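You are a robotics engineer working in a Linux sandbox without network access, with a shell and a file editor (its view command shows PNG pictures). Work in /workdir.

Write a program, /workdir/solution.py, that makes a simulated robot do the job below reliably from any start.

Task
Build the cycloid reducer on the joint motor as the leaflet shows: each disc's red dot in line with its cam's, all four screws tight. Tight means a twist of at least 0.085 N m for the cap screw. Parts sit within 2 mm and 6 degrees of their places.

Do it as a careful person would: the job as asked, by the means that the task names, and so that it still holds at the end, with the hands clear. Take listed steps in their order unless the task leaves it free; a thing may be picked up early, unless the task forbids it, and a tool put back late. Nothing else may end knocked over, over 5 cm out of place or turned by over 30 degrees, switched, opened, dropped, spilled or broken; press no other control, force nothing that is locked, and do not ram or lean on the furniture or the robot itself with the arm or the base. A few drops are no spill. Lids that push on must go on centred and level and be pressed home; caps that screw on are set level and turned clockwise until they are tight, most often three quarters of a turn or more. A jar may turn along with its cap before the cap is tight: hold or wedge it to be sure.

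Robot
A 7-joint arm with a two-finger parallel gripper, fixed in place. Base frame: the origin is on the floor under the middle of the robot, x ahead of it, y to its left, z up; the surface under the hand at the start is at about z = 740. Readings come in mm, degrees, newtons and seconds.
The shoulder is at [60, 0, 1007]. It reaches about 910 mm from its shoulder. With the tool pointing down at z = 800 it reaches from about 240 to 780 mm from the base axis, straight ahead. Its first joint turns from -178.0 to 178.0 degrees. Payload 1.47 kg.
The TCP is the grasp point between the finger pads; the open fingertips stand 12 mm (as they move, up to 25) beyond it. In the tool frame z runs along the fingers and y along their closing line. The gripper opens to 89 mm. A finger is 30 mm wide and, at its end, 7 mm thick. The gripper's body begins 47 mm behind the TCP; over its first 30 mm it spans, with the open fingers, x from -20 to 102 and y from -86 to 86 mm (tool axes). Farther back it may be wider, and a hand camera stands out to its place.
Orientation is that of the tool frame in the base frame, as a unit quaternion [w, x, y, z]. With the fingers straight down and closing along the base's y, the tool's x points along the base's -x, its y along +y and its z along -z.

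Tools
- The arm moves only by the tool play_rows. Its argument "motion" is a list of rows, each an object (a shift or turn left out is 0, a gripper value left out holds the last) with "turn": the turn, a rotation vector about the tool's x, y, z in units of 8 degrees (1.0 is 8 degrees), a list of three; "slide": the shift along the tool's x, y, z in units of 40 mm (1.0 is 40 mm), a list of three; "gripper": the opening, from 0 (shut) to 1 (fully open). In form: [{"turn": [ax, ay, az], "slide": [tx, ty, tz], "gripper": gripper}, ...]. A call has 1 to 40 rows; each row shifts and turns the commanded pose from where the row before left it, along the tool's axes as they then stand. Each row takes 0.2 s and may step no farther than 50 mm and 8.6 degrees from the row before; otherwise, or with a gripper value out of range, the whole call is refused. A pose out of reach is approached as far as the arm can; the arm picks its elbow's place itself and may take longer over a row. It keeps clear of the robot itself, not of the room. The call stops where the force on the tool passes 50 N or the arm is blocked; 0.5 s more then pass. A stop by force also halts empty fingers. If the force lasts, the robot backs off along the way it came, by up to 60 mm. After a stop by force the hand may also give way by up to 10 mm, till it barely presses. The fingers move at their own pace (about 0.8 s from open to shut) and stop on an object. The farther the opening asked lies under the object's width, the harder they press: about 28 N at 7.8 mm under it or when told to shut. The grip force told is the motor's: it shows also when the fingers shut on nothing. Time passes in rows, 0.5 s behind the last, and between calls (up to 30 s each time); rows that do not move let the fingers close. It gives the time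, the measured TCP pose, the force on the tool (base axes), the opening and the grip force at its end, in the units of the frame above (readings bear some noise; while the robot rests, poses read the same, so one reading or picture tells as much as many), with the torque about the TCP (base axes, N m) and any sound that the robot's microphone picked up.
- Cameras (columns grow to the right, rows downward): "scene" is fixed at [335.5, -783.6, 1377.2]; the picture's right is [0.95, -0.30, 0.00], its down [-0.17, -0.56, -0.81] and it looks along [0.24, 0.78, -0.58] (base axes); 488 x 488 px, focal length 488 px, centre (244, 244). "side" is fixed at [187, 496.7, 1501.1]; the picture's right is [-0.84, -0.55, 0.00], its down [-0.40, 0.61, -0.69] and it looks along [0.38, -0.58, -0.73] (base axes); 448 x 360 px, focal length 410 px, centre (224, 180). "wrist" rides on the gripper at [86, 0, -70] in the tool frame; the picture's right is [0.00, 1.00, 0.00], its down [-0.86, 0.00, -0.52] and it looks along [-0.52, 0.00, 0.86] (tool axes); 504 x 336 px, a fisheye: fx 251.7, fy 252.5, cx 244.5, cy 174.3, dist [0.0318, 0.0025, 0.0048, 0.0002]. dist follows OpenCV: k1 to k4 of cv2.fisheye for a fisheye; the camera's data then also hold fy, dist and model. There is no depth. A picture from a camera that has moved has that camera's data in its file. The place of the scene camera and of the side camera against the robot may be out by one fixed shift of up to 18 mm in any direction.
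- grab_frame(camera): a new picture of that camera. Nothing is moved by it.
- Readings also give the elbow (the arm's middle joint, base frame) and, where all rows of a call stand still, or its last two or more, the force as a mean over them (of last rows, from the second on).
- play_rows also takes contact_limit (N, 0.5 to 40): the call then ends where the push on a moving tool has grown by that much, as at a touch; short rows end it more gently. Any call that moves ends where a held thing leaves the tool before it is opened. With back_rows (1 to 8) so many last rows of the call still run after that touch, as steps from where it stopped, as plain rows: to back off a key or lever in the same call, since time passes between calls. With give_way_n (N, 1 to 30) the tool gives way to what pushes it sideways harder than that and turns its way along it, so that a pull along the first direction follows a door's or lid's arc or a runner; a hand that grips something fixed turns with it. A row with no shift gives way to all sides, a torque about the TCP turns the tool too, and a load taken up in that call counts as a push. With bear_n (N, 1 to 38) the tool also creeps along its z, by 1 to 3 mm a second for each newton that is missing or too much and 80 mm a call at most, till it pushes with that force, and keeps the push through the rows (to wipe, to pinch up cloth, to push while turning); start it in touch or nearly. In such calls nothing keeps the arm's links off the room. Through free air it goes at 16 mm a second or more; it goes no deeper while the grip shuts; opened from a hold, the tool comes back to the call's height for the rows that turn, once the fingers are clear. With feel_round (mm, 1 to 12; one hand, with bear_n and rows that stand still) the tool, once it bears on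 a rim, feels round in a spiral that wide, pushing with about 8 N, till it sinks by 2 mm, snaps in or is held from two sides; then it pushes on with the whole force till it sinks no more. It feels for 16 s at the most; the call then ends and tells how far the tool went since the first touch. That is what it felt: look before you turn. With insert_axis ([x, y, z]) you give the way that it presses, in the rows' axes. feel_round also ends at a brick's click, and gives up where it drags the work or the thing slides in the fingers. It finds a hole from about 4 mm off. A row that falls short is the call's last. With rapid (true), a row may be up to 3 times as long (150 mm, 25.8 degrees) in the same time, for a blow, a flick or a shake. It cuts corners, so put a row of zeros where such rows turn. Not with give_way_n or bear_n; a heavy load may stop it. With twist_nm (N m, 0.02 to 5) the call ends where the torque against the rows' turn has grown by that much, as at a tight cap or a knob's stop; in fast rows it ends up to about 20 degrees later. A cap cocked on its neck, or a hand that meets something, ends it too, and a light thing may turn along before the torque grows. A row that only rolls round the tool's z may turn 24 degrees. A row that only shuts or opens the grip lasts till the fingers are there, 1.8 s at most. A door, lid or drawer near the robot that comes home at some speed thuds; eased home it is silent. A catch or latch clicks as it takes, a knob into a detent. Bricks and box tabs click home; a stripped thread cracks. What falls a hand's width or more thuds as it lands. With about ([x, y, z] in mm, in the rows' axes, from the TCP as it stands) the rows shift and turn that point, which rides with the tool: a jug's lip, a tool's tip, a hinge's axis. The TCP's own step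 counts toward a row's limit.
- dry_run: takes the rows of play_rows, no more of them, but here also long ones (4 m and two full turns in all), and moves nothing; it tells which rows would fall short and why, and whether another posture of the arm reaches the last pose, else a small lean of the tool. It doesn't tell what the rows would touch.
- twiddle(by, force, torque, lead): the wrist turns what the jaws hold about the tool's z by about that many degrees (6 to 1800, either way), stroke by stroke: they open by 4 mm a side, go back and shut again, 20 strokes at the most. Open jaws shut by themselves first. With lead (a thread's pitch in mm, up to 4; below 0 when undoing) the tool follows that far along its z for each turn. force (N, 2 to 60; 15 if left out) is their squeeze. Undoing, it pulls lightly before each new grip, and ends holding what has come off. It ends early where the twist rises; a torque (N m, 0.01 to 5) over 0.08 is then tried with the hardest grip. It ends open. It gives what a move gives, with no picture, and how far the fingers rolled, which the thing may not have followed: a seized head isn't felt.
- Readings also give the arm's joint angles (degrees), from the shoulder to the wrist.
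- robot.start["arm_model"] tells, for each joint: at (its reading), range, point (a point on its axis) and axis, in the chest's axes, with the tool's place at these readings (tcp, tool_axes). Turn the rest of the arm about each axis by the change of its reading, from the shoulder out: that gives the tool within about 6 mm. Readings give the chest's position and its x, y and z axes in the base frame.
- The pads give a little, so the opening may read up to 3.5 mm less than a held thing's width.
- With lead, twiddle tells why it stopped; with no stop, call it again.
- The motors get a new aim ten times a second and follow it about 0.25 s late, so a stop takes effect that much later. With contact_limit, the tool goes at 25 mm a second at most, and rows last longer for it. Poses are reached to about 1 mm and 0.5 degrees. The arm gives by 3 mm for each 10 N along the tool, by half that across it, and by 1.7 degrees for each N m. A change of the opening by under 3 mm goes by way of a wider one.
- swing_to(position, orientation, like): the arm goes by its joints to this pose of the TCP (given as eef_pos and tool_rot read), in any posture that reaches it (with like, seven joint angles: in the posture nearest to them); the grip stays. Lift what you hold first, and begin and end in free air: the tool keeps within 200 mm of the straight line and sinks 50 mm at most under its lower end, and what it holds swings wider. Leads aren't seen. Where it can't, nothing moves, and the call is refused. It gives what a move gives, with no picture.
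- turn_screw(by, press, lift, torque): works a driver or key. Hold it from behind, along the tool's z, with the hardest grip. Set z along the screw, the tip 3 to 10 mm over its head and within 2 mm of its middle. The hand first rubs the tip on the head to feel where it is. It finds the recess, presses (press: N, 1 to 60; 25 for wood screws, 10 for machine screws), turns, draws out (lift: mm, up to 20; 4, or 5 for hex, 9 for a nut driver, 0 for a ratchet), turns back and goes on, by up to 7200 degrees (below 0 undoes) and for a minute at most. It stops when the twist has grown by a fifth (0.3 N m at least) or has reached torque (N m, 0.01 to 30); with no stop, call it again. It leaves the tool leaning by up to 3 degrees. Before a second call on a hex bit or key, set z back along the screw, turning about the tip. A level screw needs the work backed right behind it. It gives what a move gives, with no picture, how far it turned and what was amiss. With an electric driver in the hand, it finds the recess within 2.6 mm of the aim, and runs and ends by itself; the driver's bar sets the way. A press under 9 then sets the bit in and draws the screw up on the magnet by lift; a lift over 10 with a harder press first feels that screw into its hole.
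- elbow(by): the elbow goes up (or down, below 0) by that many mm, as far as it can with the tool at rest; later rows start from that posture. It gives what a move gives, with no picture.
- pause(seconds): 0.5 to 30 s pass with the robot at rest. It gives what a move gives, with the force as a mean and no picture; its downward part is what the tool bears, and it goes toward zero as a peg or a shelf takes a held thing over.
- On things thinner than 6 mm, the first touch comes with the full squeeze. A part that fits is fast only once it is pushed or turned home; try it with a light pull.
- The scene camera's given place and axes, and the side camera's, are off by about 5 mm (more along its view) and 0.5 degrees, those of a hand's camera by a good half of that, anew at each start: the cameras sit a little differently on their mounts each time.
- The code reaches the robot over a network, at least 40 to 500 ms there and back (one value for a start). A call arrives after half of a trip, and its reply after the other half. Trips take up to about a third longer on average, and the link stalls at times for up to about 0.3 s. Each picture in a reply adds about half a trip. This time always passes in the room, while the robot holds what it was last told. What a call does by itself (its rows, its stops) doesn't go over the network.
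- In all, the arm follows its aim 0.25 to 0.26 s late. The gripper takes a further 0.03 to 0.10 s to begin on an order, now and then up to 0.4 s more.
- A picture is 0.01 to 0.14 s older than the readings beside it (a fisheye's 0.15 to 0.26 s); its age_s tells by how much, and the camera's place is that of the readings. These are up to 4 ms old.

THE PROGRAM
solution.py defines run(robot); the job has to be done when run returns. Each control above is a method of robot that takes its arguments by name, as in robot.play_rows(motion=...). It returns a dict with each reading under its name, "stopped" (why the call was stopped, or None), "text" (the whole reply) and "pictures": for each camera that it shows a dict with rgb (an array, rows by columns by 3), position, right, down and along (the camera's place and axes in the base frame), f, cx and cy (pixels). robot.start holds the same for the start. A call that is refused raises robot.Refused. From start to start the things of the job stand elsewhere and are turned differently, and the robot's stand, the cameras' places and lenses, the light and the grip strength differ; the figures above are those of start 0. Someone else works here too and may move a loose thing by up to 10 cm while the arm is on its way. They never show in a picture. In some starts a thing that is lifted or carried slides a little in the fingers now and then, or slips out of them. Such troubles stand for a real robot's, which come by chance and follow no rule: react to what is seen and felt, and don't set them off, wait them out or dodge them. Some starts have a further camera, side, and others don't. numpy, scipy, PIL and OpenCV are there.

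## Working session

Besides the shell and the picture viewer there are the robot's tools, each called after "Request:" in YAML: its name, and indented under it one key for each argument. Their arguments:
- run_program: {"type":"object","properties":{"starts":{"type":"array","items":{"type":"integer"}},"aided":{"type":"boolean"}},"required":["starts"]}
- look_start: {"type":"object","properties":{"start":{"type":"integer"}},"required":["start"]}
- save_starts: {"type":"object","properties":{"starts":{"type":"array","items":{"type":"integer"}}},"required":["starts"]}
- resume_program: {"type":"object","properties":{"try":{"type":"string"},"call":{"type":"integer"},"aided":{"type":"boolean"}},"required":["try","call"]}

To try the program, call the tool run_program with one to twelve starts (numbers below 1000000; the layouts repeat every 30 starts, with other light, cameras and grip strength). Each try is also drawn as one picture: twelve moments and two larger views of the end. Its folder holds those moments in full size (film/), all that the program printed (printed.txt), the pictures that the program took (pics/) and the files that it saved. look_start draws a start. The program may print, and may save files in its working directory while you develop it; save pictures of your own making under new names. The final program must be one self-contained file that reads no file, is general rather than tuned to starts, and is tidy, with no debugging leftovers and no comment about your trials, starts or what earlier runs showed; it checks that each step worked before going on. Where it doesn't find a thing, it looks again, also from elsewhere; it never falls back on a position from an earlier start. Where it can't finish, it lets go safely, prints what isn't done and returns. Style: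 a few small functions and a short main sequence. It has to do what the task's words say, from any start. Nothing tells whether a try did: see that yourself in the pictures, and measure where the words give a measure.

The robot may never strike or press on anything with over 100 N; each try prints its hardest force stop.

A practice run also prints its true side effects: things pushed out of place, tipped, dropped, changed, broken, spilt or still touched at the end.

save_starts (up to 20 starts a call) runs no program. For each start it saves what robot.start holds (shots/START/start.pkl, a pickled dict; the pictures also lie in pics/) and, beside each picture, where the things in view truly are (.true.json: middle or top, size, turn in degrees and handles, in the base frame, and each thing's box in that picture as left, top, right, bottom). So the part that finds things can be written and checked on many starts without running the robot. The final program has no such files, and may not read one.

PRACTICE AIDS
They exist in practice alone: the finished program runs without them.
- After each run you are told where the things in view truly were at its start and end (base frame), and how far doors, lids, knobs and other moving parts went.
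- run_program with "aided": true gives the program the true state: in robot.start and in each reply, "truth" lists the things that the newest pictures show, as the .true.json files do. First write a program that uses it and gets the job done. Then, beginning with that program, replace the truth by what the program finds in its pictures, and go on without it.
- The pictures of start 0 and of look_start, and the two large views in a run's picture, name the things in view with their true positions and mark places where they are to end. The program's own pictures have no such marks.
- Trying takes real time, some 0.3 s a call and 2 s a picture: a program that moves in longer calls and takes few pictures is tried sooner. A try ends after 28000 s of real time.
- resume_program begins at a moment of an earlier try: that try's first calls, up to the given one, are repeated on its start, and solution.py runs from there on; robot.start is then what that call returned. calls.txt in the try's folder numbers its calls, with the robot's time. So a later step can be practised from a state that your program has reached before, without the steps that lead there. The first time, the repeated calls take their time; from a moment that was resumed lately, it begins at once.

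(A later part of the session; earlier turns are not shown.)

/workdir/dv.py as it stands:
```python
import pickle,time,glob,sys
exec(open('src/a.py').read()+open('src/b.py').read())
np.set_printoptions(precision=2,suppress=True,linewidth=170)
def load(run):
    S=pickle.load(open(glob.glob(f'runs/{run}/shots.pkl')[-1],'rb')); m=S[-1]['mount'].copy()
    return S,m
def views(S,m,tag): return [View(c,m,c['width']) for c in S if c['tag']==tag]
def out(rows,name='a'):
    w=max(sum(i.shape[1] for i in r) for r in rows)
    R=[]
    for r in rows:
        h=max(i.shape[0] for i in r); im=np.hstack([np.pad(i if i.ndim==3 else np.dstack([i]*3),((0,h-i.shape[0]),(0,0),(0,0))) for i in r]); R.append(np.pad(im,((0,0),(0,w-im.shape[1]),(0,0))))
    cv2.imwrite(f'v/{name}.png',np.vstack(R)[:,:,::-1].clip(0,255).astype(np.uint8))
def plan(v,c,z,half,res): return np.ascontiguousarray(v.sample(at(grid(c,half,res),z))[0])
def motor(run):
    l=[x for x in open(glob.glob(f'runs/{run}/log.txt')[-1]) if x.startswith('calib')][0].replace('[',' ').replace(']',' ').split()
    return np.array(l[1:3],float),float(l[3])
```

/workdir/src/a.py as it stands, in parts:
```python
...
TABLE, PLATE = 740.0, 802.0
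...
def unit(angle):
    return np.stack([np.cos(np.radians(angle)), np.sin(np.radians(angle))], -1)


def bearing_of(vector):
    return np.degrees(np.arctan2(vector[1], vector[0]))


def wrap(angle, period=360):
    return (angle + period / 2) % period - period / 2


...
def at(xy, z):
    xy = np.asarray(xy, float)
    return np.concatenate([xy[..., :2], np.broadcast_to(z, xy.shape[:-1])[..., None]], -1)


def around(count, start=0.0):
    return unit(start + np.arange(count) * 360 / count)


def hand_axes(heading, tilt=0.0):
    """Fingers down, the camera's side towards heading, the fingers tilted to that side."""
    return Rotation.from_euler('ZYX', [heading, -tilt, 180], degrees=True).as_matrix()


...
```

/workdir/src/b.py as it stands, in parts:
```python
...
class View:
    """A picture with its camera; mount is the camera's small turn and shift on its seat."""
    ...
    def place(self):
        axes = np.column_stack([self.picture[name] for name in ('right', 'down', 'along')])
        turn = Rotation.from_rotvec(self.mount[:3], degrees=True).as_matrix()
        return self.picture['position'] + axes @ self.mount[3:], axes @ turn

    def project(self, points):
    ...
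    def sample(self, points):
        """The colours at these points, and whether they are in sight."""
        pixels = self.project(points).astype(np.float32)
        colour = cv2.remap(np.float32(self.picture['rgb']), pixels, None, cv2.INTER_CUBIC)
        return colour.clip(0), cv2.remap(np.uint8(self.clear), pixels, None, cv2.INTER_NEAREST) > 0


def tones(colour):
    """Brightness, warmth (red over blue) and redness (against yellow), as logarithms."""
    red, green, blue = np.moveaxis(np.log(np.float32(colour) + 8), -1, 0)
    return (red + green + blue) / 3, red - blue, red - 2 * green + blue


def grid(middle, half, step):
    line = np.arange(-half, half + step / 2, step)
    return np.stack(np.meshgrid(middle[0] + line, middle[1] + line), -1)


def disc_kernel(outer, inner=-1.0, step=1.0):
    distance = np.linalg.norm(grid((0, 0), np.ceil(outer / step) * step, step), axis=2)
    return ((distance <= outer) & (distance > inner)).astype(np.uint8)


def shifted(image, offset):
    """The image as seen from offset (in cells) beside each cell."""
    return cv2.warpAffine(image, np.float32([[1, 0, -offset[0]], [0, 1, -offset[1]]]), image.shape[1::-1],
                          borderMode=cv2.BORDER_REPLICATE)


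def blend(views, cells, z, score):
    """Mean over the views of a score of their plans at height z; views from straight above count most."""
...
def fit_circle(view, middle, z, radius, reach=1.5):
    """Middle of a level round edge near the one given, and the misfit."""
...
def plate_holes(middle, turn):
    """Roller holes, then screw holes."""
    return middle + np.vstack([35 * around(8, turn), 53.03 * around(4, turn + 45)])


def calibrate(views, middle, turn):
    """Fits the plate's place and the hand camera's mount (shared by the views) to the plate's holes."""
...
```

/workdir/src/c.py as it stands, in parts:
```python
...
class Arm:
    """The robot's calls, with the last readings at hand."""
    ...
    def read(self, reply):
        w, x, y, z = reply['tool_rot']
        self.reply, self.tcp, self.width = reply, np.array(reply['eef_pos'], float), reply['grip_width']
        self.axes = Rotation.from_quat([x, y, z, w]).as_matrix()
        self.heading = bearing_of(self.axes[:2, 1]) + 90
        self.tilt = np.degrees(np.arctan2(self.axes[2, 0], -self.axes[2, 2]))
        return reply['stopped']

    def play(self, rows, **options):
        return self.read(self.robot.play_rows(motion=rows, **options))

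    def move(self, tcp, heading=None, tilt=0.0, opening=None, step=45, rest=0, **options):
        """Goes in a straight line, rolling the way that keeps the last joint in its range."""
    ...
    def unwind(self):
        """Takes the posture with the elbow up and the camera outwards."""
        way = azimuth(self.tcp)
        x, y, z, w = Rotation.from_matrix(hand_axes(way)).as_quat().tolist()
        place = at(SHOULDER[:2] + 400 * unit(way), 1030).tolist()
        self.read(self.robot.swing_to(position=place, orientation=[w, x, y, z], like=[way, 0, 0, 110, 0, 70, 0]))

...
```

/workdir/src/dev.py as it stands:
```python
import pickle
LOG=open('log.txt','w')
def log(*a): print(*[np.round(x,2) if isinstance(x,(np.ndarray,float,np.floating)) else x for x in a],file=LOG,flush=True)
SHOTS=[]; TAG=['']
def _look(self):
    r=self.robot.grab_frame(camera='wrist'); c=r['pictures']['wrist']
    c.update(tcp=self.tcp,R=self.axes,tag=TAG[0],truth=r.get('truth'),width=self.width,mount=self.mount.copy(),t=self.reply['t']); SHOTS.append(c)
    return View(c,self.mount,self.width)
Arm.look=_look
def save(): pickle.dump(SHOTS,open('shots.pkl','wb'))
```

View /workdir/v/a.png

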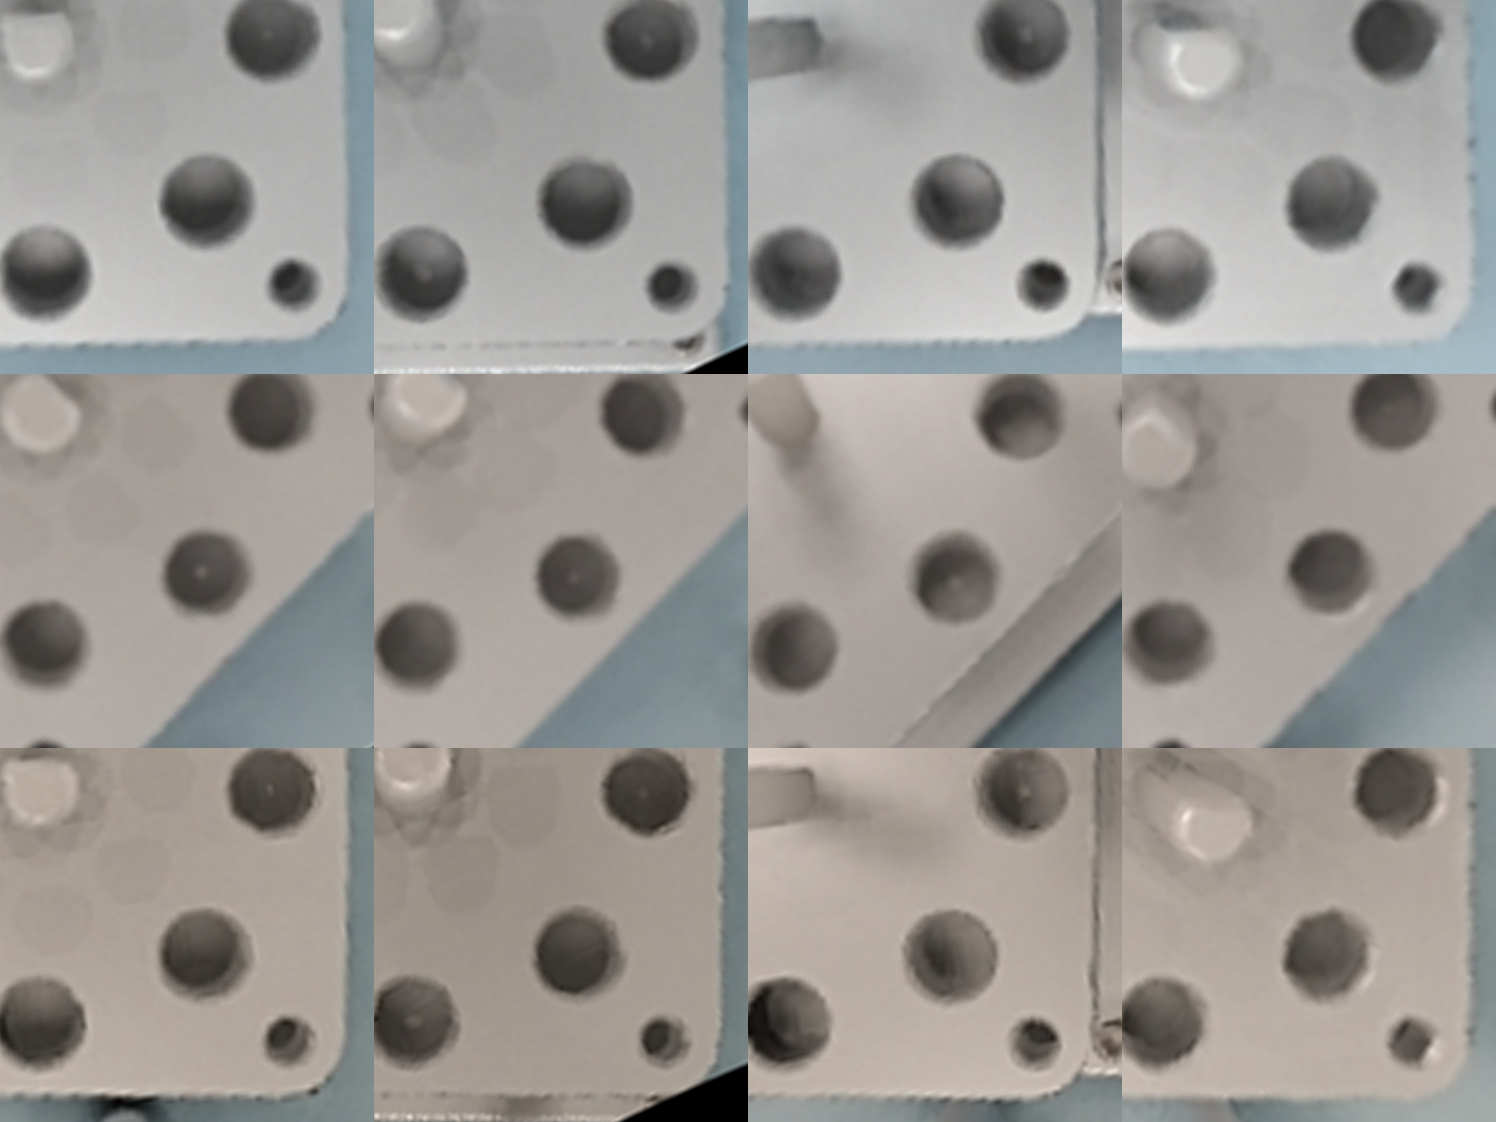

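```bash
cd /workdir; cat > t.py <<'E'
from dv import *
for s in range(42,54):
    S,m=load(f'011_start{s}'); M,turn=motor(f'011_start{s}'); C=views(S,m,'calib'); V=views(S,m,'survey')
    H=at(plate_holes(M,turn),PLATE)
    V=[v for v in V if v.sample(H[None])[1].all() and np.linalg.norm(v.place()[0][:2]-M)<.65*(v.place()[0][2]-PLATE)]
    r=calibrate(C+V,M,turn); print(s,len(V),r[0],np.array(r[1:]),m)
    H=plate_holes(r[0],r[1])[:8]
    if s in(49,43): 
        for v in C+V: print('   ',v.place()[0]-at(M,PLATE),np.mean([fit_circle(v,h,r[3],6.9,1.)[0]-h for h in H],0))
E
python3 t.py
```

```text
42 1 [607.3  -70.33] [270.37   0.18 800.96] [ 0.37  0.5  -0.44 -3.26  2.58  3.08]
43 2 [372.98 486.16] [314.88   0.18 799.77] [-0.21  0.41  0.04 -1.23  0.1   6.66]
    [  1.56   2.89 232.33] [-0.   0.2]
    [ -0.34   1.59 161.73] [ 0.16 -0.17]
    [ -9.68  16.53 152.95] [-0.02  0.07]
    [-23.59  -6.38 149.67] [-0.1   0.01]
    [ 28.5   47.46 148.05] [ 0.08 -0.18]
    [ 20.05  -0.26 150.47] [-0.06  0.16]
    [  6.43 -22.5  152.04] [0.31 0.04]
    [-75.44  25.23 221.78] [ 0.07 -0.12]
    [ 71.41 -70.51 220.98] [-0.04  0.13]
44 2 [443.03 485.54] [314.99   0.17 801.16] [ 0.02  0.27  0.38 -2.65  0.58  0.62]
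45 2 [607.26 -70.09] [270.06   0.17 801.54] [ 0.29  0.31 -0.07 -4.39 -2.3  -7.91]
46 2 [507.05 130.11] [270.07   0.17 800.52] [-0.24  0.27 -0.16 -2.58  0.77 -0.85]
47 1 [337.17 380.33] [315.03   0.2  801.82] [ 0.46  0.05  0.2  -1.56  4.58 -0.25]
48 1 [407.94 380.18] [315.85   0.19 800.16] [-0.21  0.71 -0.79  3.99 -2.48  2.08]
49 2 [657.01 -70.53] [269.88   0.25 800.72] [-0.37 -0.02  0.06  3.12 -1.15 -1.39]
    [  5.17  -0.18 243.91] [0.24 0.02]
    [  3.6   -1.26 166.74] [-0.2  -0.01]
    [ 15.18  23.66 156.83] [0.3  0.11]
    [-17.57  27.17 157.8 ] [-0.44 -0.42]
    [ 58.56  -7.31 153.81] [-0.05 -0.28]
    [  4.61 -19.04 159.35] [ 0.24 -0.08]
    [-25.99 -11.95 157.79] [0.1  0.23]
    [-34.64 128.53 228.33] [-0.02  0.02]
    [-41.34 -50.35 231.85] [ 0.04 -0.12]
50 2 [657.11 -69.97] [270.32   0.21 801.83] [ 0.21  0.21 -0.26  1.73  2.91 -7.1 ]
51 2 [443.08 414.93] [315.08   0.15 801.23] [ 0.48  0.47 -0.08  1.6  -1.33 -3.94]
52 1 [337.51 379.66] [315.33   0.2  800.18] [-0.26  0.32 -0.09  1.16 -1.38  2.37]
53 1 [372.38 415.06] [315.39   0.15 800.9 ] [ 0.27  0.61  0.16  3.92 -0.5   2.03]
```

```bash
cd /workdir; cat > t.py <<'E'
from dv import *
rows=[]
names=['brass cam','black cam','cycloid disc','ball bearing','output flange','reducer cover','steel roller','steel roller','steel roller','cap screw']
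for s in (42,43,45,46,48,49,50,52):
    S,m=load(f'011_start{s}'); used=set(); row=[]
    for n in names:
        c=[(i,c) for i,c in enumerate(S) if c['tag']==n and i not in used]
        c.sort(key=lambda x:-x[1]['thing']['tilt']); i,c=c[0]; used.add(i); t=c['thing']
        half=56 if 'cover' in n else 35 if 'disc' in n or 'flange' in n or t['tilt'] else 24 if 'bear' in n else 16
        row.append(plan(View(c,m,0),t['centre'],t['foot_top_z'][1],half,half/75))
    rows.append(row)
out(rows)
E
python3 t.py
```

```text
(no output)
```

View /workdir/v/a.png

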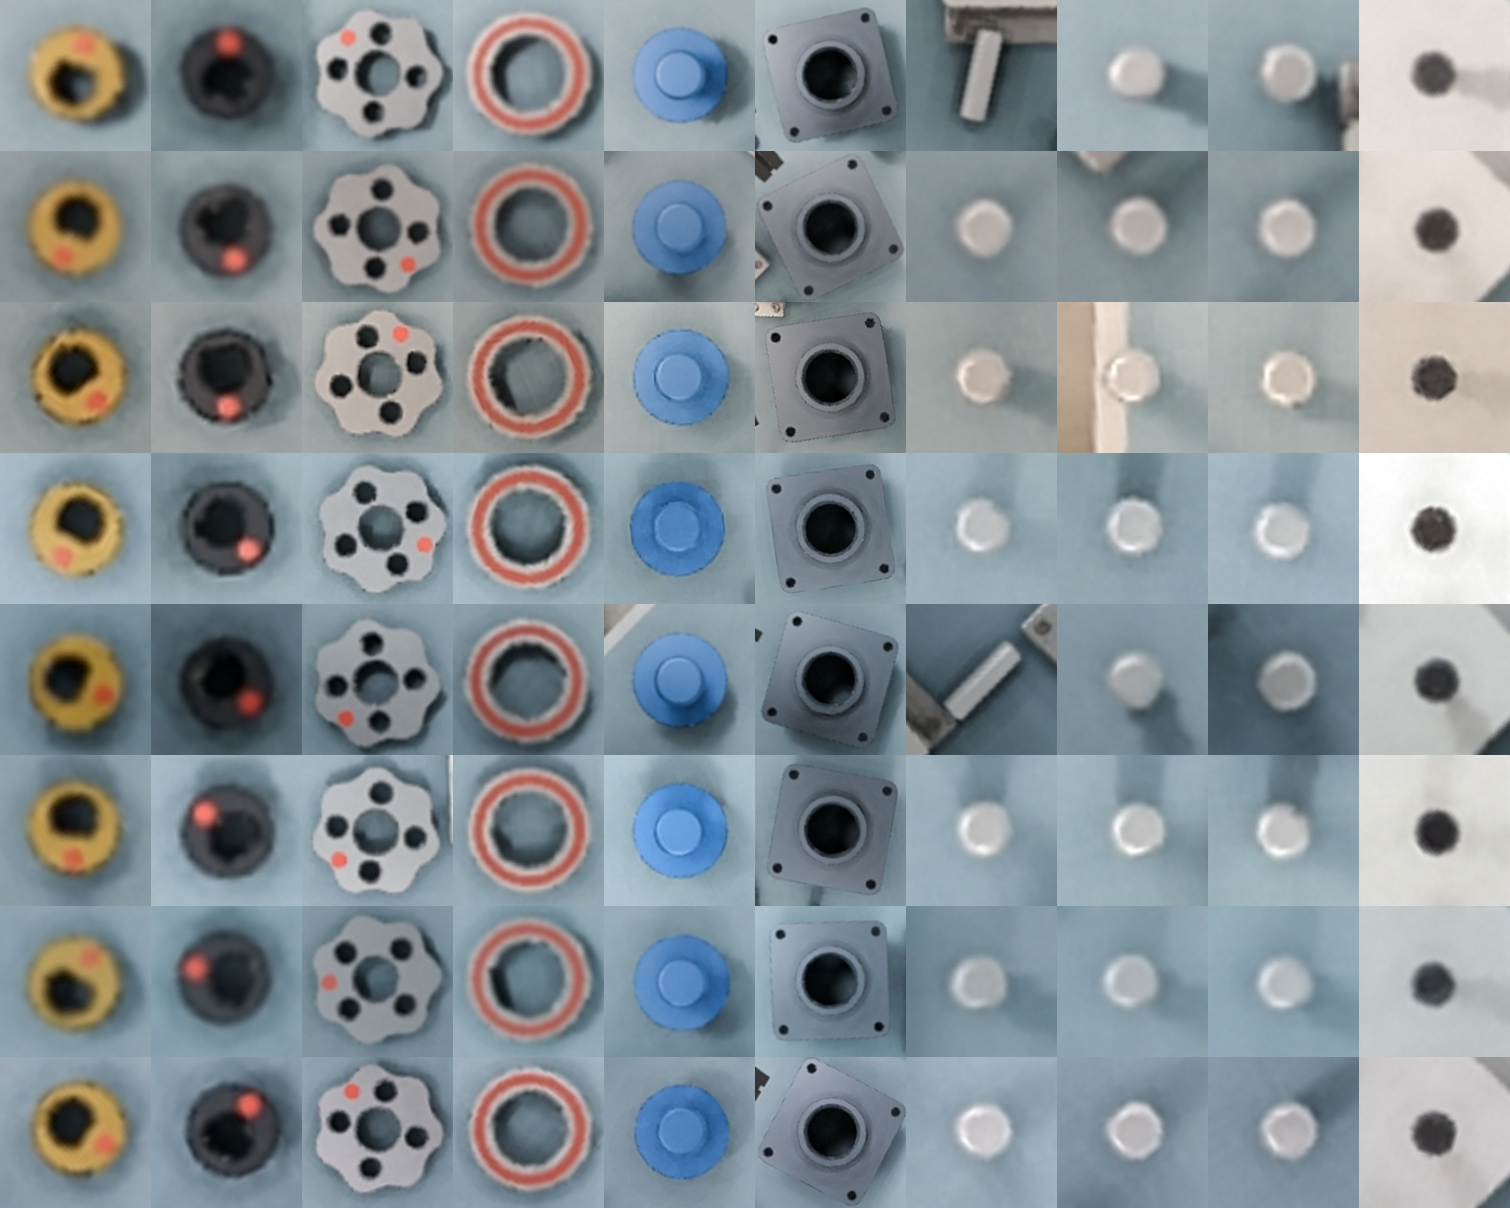

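```bash
cd /workdir; cat > det.py <<'E'
STEP=1.5
def ring(image, inner, outer):
    kernel = disc_kernel(outer, inner, STEP)
    return cv2.filter2D(image, -1, kernel / kernel.sum())
def pale(light,warm): return cv2.GaussianBlur(warm+light/2,(0,0),1)
def spot(image,radius,count=12):
    others=np.sort([shifted(image,w*radius/STEP) for w in around(count)],0)
    return others
def bars(light,warm):
    p=ring(pale(light,warm),-1,3); out=[]
    for a in np.arange(0,180,10):
        u,v=unit(a)/STEP,unit(a+90)/STEP
        c=p-np.maximum(shifted(p,10*v),shifted(p,-10*v))
        out.append(np.min([shifted(c,k*u) for k in (-17,-8,0,8,17)],0)-.5*np.minimum(shifted(c,30*u),shifted(c,-30*u)).clip(0))
    return np.max(out,0)
K={
 'brass cam':(750,10,lambda l,w,r: np.minimum(ring(r,13,18)-ring(r,-1,9),ring(w,-1,9)-ring(w,13,18))),
 'black cam':(750,10,lambda l,w,r: np.minimum(ring(l,13,17)-ring(l,-1,9),6*(ring(r,3,9)-ring(r,12,17)))),
 'cycloid disc':(750,30,lambda l,w,r: np.minimum(ring(w,12,27)-ring(w,33,38),2*(ring(l,23,27)-ring(l,15,22)),2*(ring(l,11,14)-ring(l,15,22)))),
 'ball bearing':(750,20,lambda l,w,r: ring(r,14,18)-np.maximum(ring(r,-1,10),ring(r,22,26))),
 'output flange':(771,25,lambda l,w,r: ring(w,28,34)-ring(w,-1,24)),
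 'reducer cover':(794,55,lambda l,w,r: ring(l,23,40)-ring(l,-1,19)),
 'steel roller':(784,6,lambda l,w,r: ring(pale(l,w),-1,4.5)-spot(pale(l,w),9.5)[-3]),
 'lying':(750,6,lambda l,w,r: bars(l,w)),
 'cap screw':(800,0,lambda l,w,r: spot(l,9)[4]-ring(l,-1,4)),
}
def peaks(score,cells,n,gap):
    score=score.copy(); out=[]
    for _ in range(n):
        i=np.unravel_index(score.argmax(),score.shape); out.append((cells[i],score[i])); score[np.linalg.norm(cells-cells[i],axis=2)<gap]=-9
    return out
E
cat > t.py <<'E'
from dv import *
exec(open('det.py').read())
import json
for s in eval(sys.argv[1]):
    S,m=load(f'011_start{s}'); M,turn=motor(f'011_start{s}'); V=views(S,m,'survey'); T=json.load(open(f'shots/{s%30}/pics/000_scene.true.json'))['things']
    cells=grid(M,520,STEP); t0=time.time()
    near=grid(M,200,10); ref=np.median(np.vstack([np.stack(tones(c),-1)[ok] for c,ok in (v.sample(at(near,TABLE)) for v in V)]),0)
    tab=blend(V,cells,TABLE+5,lambda l,w,r:(w<ref[1]+.09)&(w>ref[1]-.5)&(l>ref[0]-1))
    print(s,ref,end=' ')
    ims=[tab*255]
    for k,(z,rad,f) in K.items():
        sc=blend(V,cells,z,f)
        if rad: sc=sc*(ring(tab,rad+3,rad+15)>.25)
        else: sc=sc*(np.linalg.norm(cells-M,axis=2)>80)
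        tr=[np.array(t['centre'][:2]) for t in T if (t['name']==k and not t['tilt']>45) or (k=='lying' and t['tilt']>45)]
        if k=='cap screw':
            P=peaks(sc,cells,6,12); good=[p for p in P if np.linalg.norm(p[0]-tr[0])<65]; bad=[p for p in P if np.linalg.norm(p[0]-tr[0])>=65]; print('| scr',len(good),np.array([p[1] for p in good]),np.array([p[1] for p in bad[:1]]),end=''); continue
        P=peaks(sc,cells,len(tr)+1,max(2*rad,25 if k=='lying' else 0))
        d=[min([np.linalg.norm(p[0]-t) for t in tr]+[99]) for p in P]
        good=[(p[1],e) for p,e in zip(P,d) if e<8]; bad=[p for p,e in zip(P,d) if e>=8]
        print('|',k.split()[-1][:4],'MISS'*(len(good)<len(tr)),'%.2f'%min([g[0] for g in good]+[9]),'%.2f'%bad[0][1],'%.0f'%max([g[1] for g in good]+[0]),end=' ')
        if k in('steel roller','lying'): ims.append(sc*1000)
    print(' %.0fs'%(time.time()-t0),flush=True)
    out([ims],f'd{s}')
E
python3 t.py "range(42,48)" > o1.txt & python3 t.py "range(48,54)" > o2.txt; wait; cat o1.txt o2.txt
```

```text
42 [ 5.12 -0.11 -0.04] | cam  0.23 0.02 2 | cam  0.81 0.26 1 | disc  0.18 0.13 3 | bear  0.28 0.06 2 | flan  0.64 0.11 1 | cove  1.19 0.50 2 | roll  0.15 0.11 3 | lyin  0.30 0.12 1 | scr 4 [1.01 0.97 0.92 0.91] [0.7] 50s
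43 [ 5.15 -0.07 -0.03] | cam  0.12 0.02 5 | cam  0.66 0.14 1 | disc MISS 0.14 0.12 4 | bear  0.27 0.04 3 | flan  0.56 0.08 1 | cove  1.38 0.39 0 | roll MISS 0.15 0.18 2 | lyin  9.00 0.12 0 | scr 4 [0.69 0.67 0.66 0.65] [0.7] 35s
44 [ 5.01 -0.19 -0.06] | cam  0.26 0.04 1 | cam  0.77 0.17 1 | disc  0.13 0.13 1 | bear  0.30 0.04 2 | flan  0.77 0.20 3 | cove  1.61 0.33 2 | roll  0.17 0.16 3 | lyin  0.26 0.15 2 | scr 4 [0.97 0.94 0.92 0.89] [0.67] 34s
45 [ 5.11 -0.03 -0.05] | cam  0.23 0.04 4 | cam  0.86 0.23 2 | disc  0.15 0.13 2 | bear  0.32 0.05 0 | flan  0.50 0.11 2 | cove  1.20 0.47 3 | roll MISS 0.17 0.14 1 | lyin  9.00 0.17 0 | scr 4 [1.18 1.16 1.09 1.  ] [0.86] 42s
46 [ 5.21 -0.15 -0.05] | cam  0.23 0.02 1 | cam  0.80 0.19 0 | disc MISS 0.14 0.13 2 | bear  0.33 0.04 1 | flan MISS 9.00 0.49 0 | cove  1.64 0.58 1 | roll MISS 0.14 0.20 2 | lyin  9.00 0.19 0 | scr 4 [0.97 0.9  0.74 0.66] [0.76] 41s
47 [ 5.13 -0.21 -0.05] | cam  0.29 0.02 2 | cam  0.65 0.24 3 | disc  0.17 0.16 2 | bear  0.33 0.06 0 | flan  0.58 0.14 4 | cove  1.61 0.60 1 | roll  0.18 0.16 2 | lyin  9.00 0.23 0 | scr 4 [1.18 1.05 1.05 0.87] [0.79] 41s
48 [ 4.95 -0.2  -0.08] | cam  0.34 0.01 0 | cam  0.87 0.29 1 | disc  0.18 0.18 3 | bear  0.32 0.07 1 | flan  0.57 0.12 3 | cove  1.60 0.56 0 | roll  0.14 0.14 2 | lyin  0.27 0.22 0 | scr 4 [1.09 1.06 1.   0.99] [0.65] 49s
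49 [ 5.14 -0.17 -0.07] | cam  0.21 0.05 3 | cam  0.80 0.13 3 | disc  0.10 0.12 2 | bear  0.22 0.05 0 | flan  0.60 0.17 2 | cove  0.84 0.37 1 | roll  0.13 0.16 3 | lyin  9.00 0.14 0 | scr 4 [0.92 0.9  0.82 0.68] [0.8] 37s
50 [ 5.1  -0.2  -0.07] | cam  0.26 0.05 2 | cam  0.81 0.13 2 | disc MISS 0.13 0.15 2 | bear  0.34 0.05 1 | flan  0.66 0.14 1 | cove  1.61 0.33 2 | roll  0.17 0.16 1 | lyin  9.00 0.14 0 | scr 4 [1.05 1.03 0.97 0.93] [0.58] 35s
51 [ 5.11 -0.15 -0.07] | cam  0.27 0.03 4 | cam  0.71 0.22 1 | disc  0.14 0.14 3 | bear  0.30 0.04 1 | flan  0.70 0.16 3 | cove  1.03 0.42 2 | roll  0.15 0.19 2 | lyin  9.00 0.20 0 | scr 4 [1.09 1.05 1.03 1.01] [0.86] 41s
52 [ 5.14 -0.16 -0.03] | cam  0.23 0.01 2 | cam  0.64 0.27 1 | disc  0.14 0.14 3 | bear  0.27 0.05 2 | flan  0.71 0.14 2 | cove  1.50 0.53 1 | roll  0.16 0.17 3 | lyin  9.00 0.22 0 | scr 4 [1.08 0.85 0.84 0.68] [0.57] 42s
53 [ 5.11 -0.19 -0.05] | cam  0.16 0.01 3 | cam  0.73 0.14 2 | disc  0.15 0.11 3 | bear  0.27 0.05 1 | flan  0.54 0.15 4 | cove  1.46 0.49 1 | roll  0.11 0.14 1 | lyin  9.00 0.20 0 | scr 4 [0.94 0.86 0.84 0.73] [0.55] 41s
```

```bash
cd /workdir; python3 -c "
import cv2,numpy as np
cv2.imwrite('v/a.png',cv2.resize(np.vstack([cv2.imread(f'v/d{s}.png') for s in (43,45,46)]),None,fx=.85,fy=.85,interpolation=cv2.INTER_AREA))"
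```

```text
(no output)
```

View /workdir/v/a.png

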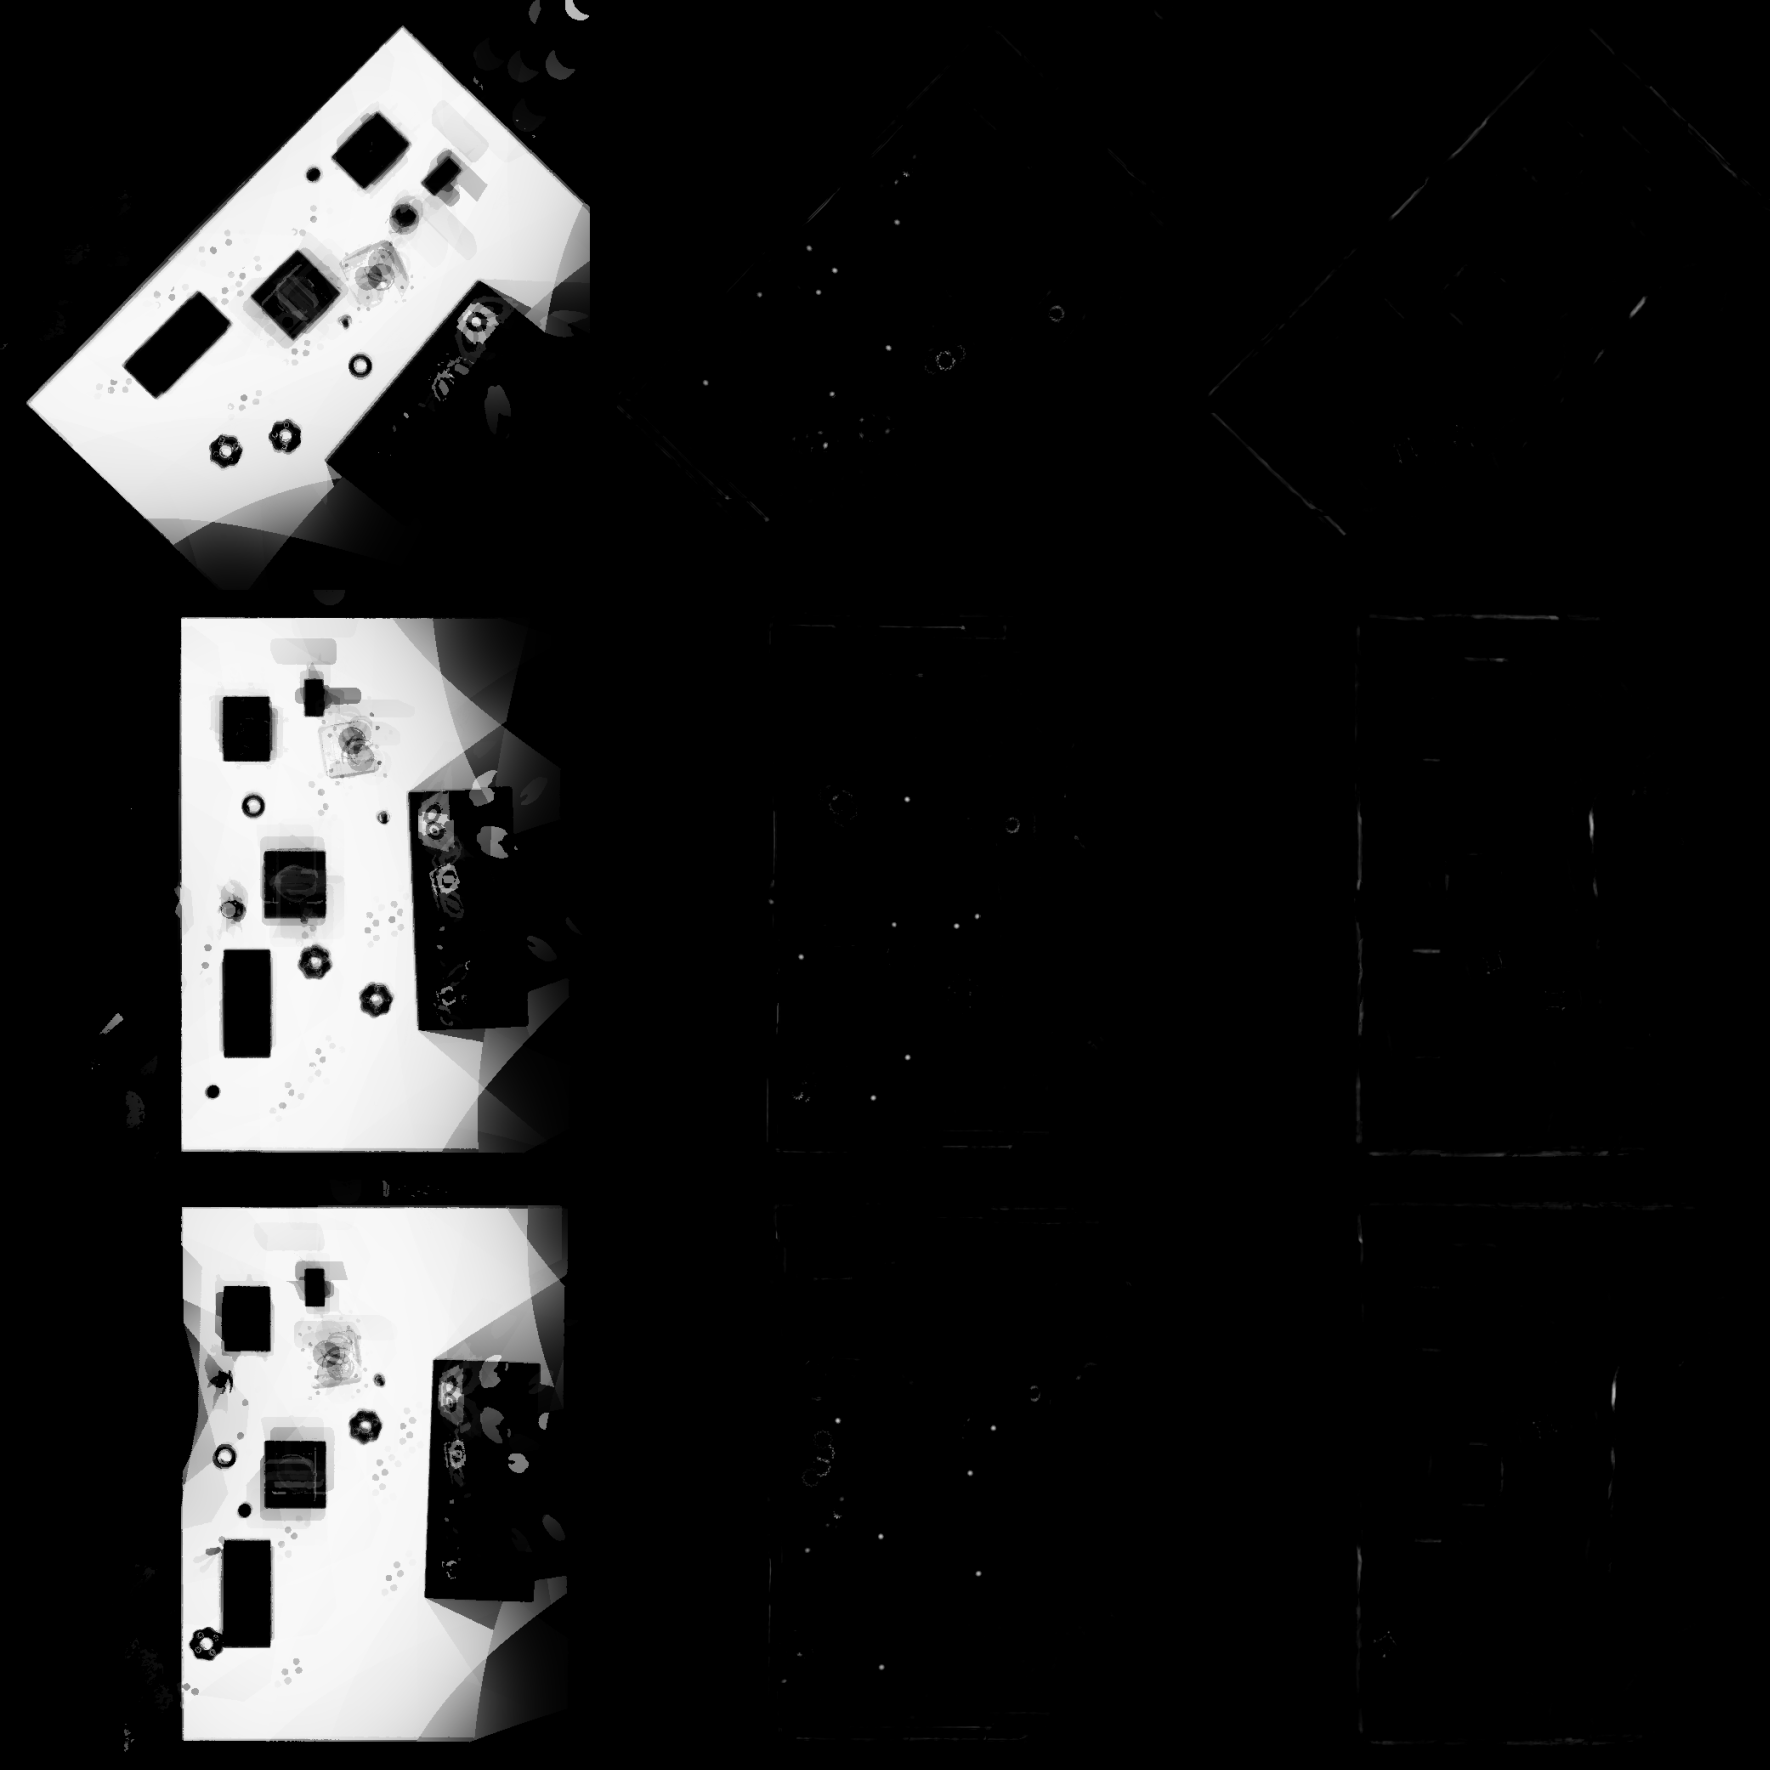

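```bash
cd /workdir; cat > t.py <<'E'
from dv import *
def unroll(v,c,z0,r=18.4):
    a=bearing_of(v.place()[0][:2]-c)+np.arange(-90,90,.5); z=z0+np.arange(35,-8,-.16)
    P=at(np.broadcast_to(c+r*unit(a),(len(z),len(a),2)),z[:,None]); im=np.ascontiguousarray(v.sample(P)[0]); return im,a
rows=[];row=[];row2=[]
S=pickle.load(open('runs/008_start0/shots.pkl','rb')); m=np.array([.02,.29,.04,-.5,2.33,-2.05])
def add(v,c,z0,yaw):
    im,a=unroll(v,c,z0)
    for k in np.nonzero(abs(wrap(a-yaw-45,90))<.26)[0]: cv2.line(im,(int(k),0),(int(k),30),(255,0,0),1)
    row.append(im); u=v.project(at(c,z0+25)).astype(int); row2.append(cv2.resize(v.picture['rgb'][max(0,u[1]-60):u[1]+60,u[0]-80:u[0]+80],(360,270),interpolation=cv2.INTER_CUBIC))
for c in S:
    if c['tag']=='pins': add(View(c,m),np.array([523.85,-180.25]),740,-176)
for s in (42,43,47,48,49):
    S,m=load(f'011_start{s}'); H=[c for c in S if c['tag']=='held output flange' or c['tag']=='held flange']
    for c in H[:2]:
        t=[t for t in c['truth'] if 'flange' in t['name']][0]; add(View(c,m),np.array(t['centre'][:2]),t['foot_top_z'][0],t['yaw'])
out([row[:4],row2[:4],row[4:8],row2[4:8],row[8:]])
E
python3 t.py
```

```text
(no output)
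```

View /workdir/v/a.png

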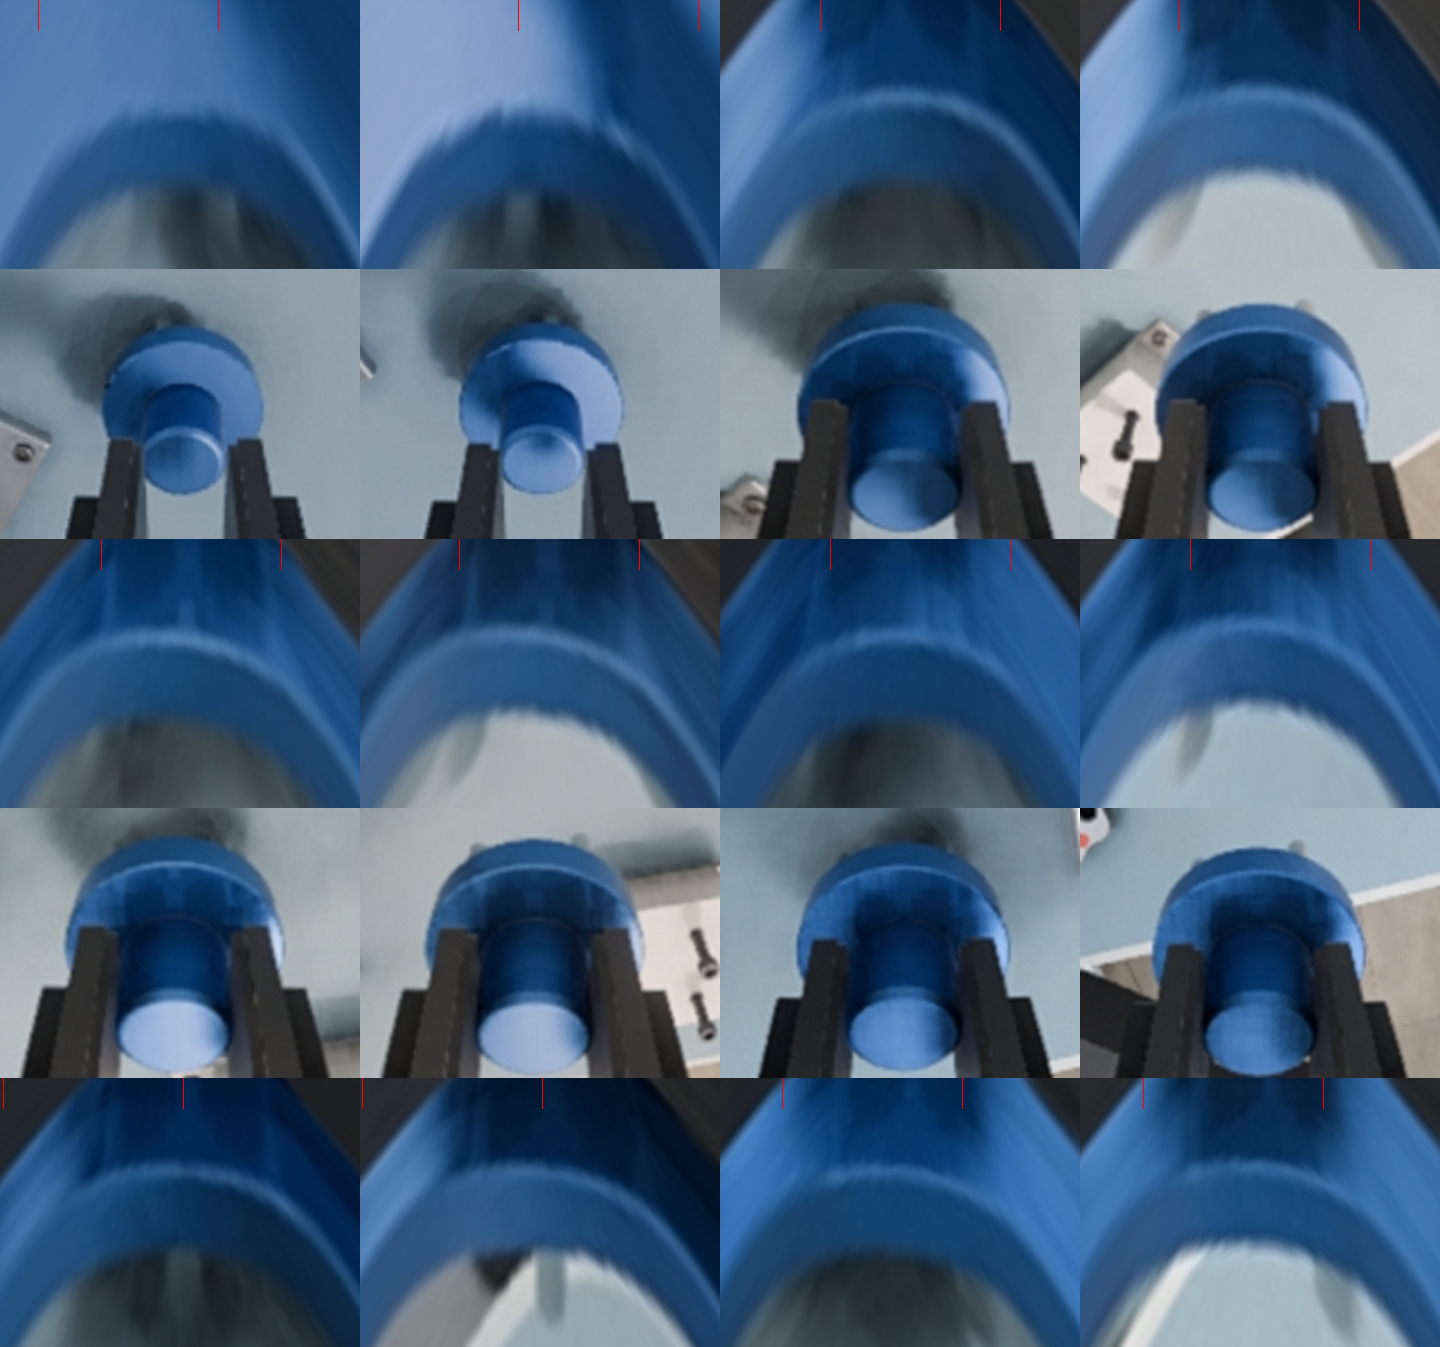

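```bash
cd /workdir; cat > exp.py <<'E'
def run(robot):
    arm=Arm(robot); arm.unwind()
    P=np.array([600,-60,900.]); arm.move(P+[0,0,40],0); arm.move(P,0); log(arm.reply['joint angles'])
    R=hand_axes(0); cmd=np.zeros(3); p0=arm.tcp
    def step(d,**k):
        nonlocal cmd
        cmd=cmd+d; arm.play([{'slide':(np.array(d)@R/40).tolist()}],**k); return arm.tcp-p0-cmd
    for ax in (1,0):
        L=[]
        for sgn in [1]*8+[-1]*16+[1]*8:
            d=np.zeros(3); d[ax]=.4*sgn; L.append(step(d))
        log('axis',ax); log(np.round(np.array(L).T,1).tolist())
    L=[step([0,0,-2.]) for i in range(15)]; log('down'); log(np.round(np.array(L).T,1).tolist(),arm.reply['joint angles'])
    L=[]
    for i in range(4): arm.read(robot.pause(seconds=1)); L.append(arm.tcp-p0-cmd)
    log('rest',np.round(np.array(L).T,1).tolist())
    rng=np.random.default_rng(1)
    for mode in ('plain','dither','descend','dither descend'):
        E=[]
        for k in range(6):
            q=np.array([600,-60,880.])+rng.uniform(-40,40,3)*[1,1,0]; h=rng.uniform(-90,90)
            arm.move(q+[rng.uniform(-90,90),rng.uniform(-90,90),50],h); arm.move(q+[0,0,50],h); arm.move(q+[0,0,10],h); e=[]
            for i in range(5):
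                g=q+[0,0,8-2*i] if 'descend' in mode else q
                if 'dither' in mode:
                    d=(g-arm.tcp)@arm.axes/40; rows=[{'slide':d.tolist()}]
                    for a in (1.,.5): rows+=[{'slide':[a/40,a/40,0]},{'slide':[-2*a/40,-2*a/40,0]},{'slide':[a/40,a/40,0]}]
                    arm.play(rows)
                else: arm.move(g,h)
                e.append(np.linalg.norm((arm.tcp-q)[:2]))
            a=arm.tcp; arm.play([{'slide':[0,0,2/40]}]*8,contact_limit=6); e.append(np.linalg.norm((arm.tcp-q)[:2]))
            E.append(e+[np.degrees(np.arccos(-arm.axes[2,2]))])
        log(mode); log(np.array(E))
E
cat src/a.py src/b.py src/c.py src/dev.py exp.py > solution.py
```

```text
(no output)
```

Request:
run_program:
  starts: [0]

```text
start 0: the program ran to its end; ended at 408 s after 302 calls; force stops 0; side effects: none; picture: runs/012_start0/film.png
truly, at the start (base frame, mm): brass cam middle [739.0, -217.0, 745.0], turned 78.0 degrees; cycloid disc middle [438.0, 200.0, 745.0], turned 35.0 degrees; black cam middle [743.0, -131.0, 745.0], turned 166.0 degrees; cycloid disc middle [681.0, 86.0, 745.0], turned 107.0 degrees; steel roller middle [795.0, 105.0, 762.0], turned 17.0 degrees; steel roller middle [724.0, -2.0, 762.0], turned 153.0 degrees; steel roller middle [425.0, -71.0, 762.0], turned -124.0 degrees; steel roller middle [487.0, -92.0, 762.0], turned 12.0 degrees; steel roller middle [484.0, -15.0, 762.0], turned 51.0 degrees; steel roller middle [454.0, -20.0, 762.0], turned 82.0 degrees; steel roller middle [737.0, -82.0, 762.0], turned -130.0 degrees; steel roller middle [766.0, 80.0, 762.0], turned -178.0 degrees; output flange middle [524.0, -180.0, 767.0], turned -176.0 degrees; ball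 bearing middle [673.0, -148.0, 745.0], turned -3.0 degrees; reducer cover middle [729.0, -311.0, 767.0], turned -161.0 degrees; cap screw middle [544.0, -367.0, 772.0], turned -90.0 degrees
truly, at the end (base frame, mm): brass cam middle [739.0, -217.0, 745.0], turned 78.0 degrees; cycloid disc middle [438.0, 200.0, 745.0], turned 35.0 degrees; black cam middle [743.0, -131.0, 745.0], turned 166.0 degrees; cycloid disc middle [681.0, 86.0, 745.0], turned 107.0 degrees; steel roller middle [795.0, 105.0, 762.0], turned 17.0 degrees; steel roller middle [724.0, -2.0, 762.0], turned 153.0 degrees; steel roller middle [425.0, -71.0, 762.0], turned -124.0 degrees; steel roller middle [487.0, -92.0, 762.0], turned 12.0 degrees; steel roller middle [484.0, -15.0, 762.0], turned 51.0 degrees; steel roller middle [454.0, -20.0, 762.0], turned 82.0 degrees; steel roller middle [737.0, -82.0, 762.0], turned -130.0 degrees; steel roller middle [766.0, 80.0, 762.0], turned -178.0 degrees; output flange middle [524.0, -180.0, 767.0], turned -176.0 degrees; ball bearing middle [673.0, -148.0, 745.0], turned -3.0 degrees; reducer cover middle [729.0, -311.0, 767.0], turned -161.0 degrees; cap screw middle [544.0, -367.0, 772.0], turned -90.0 degrees
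```

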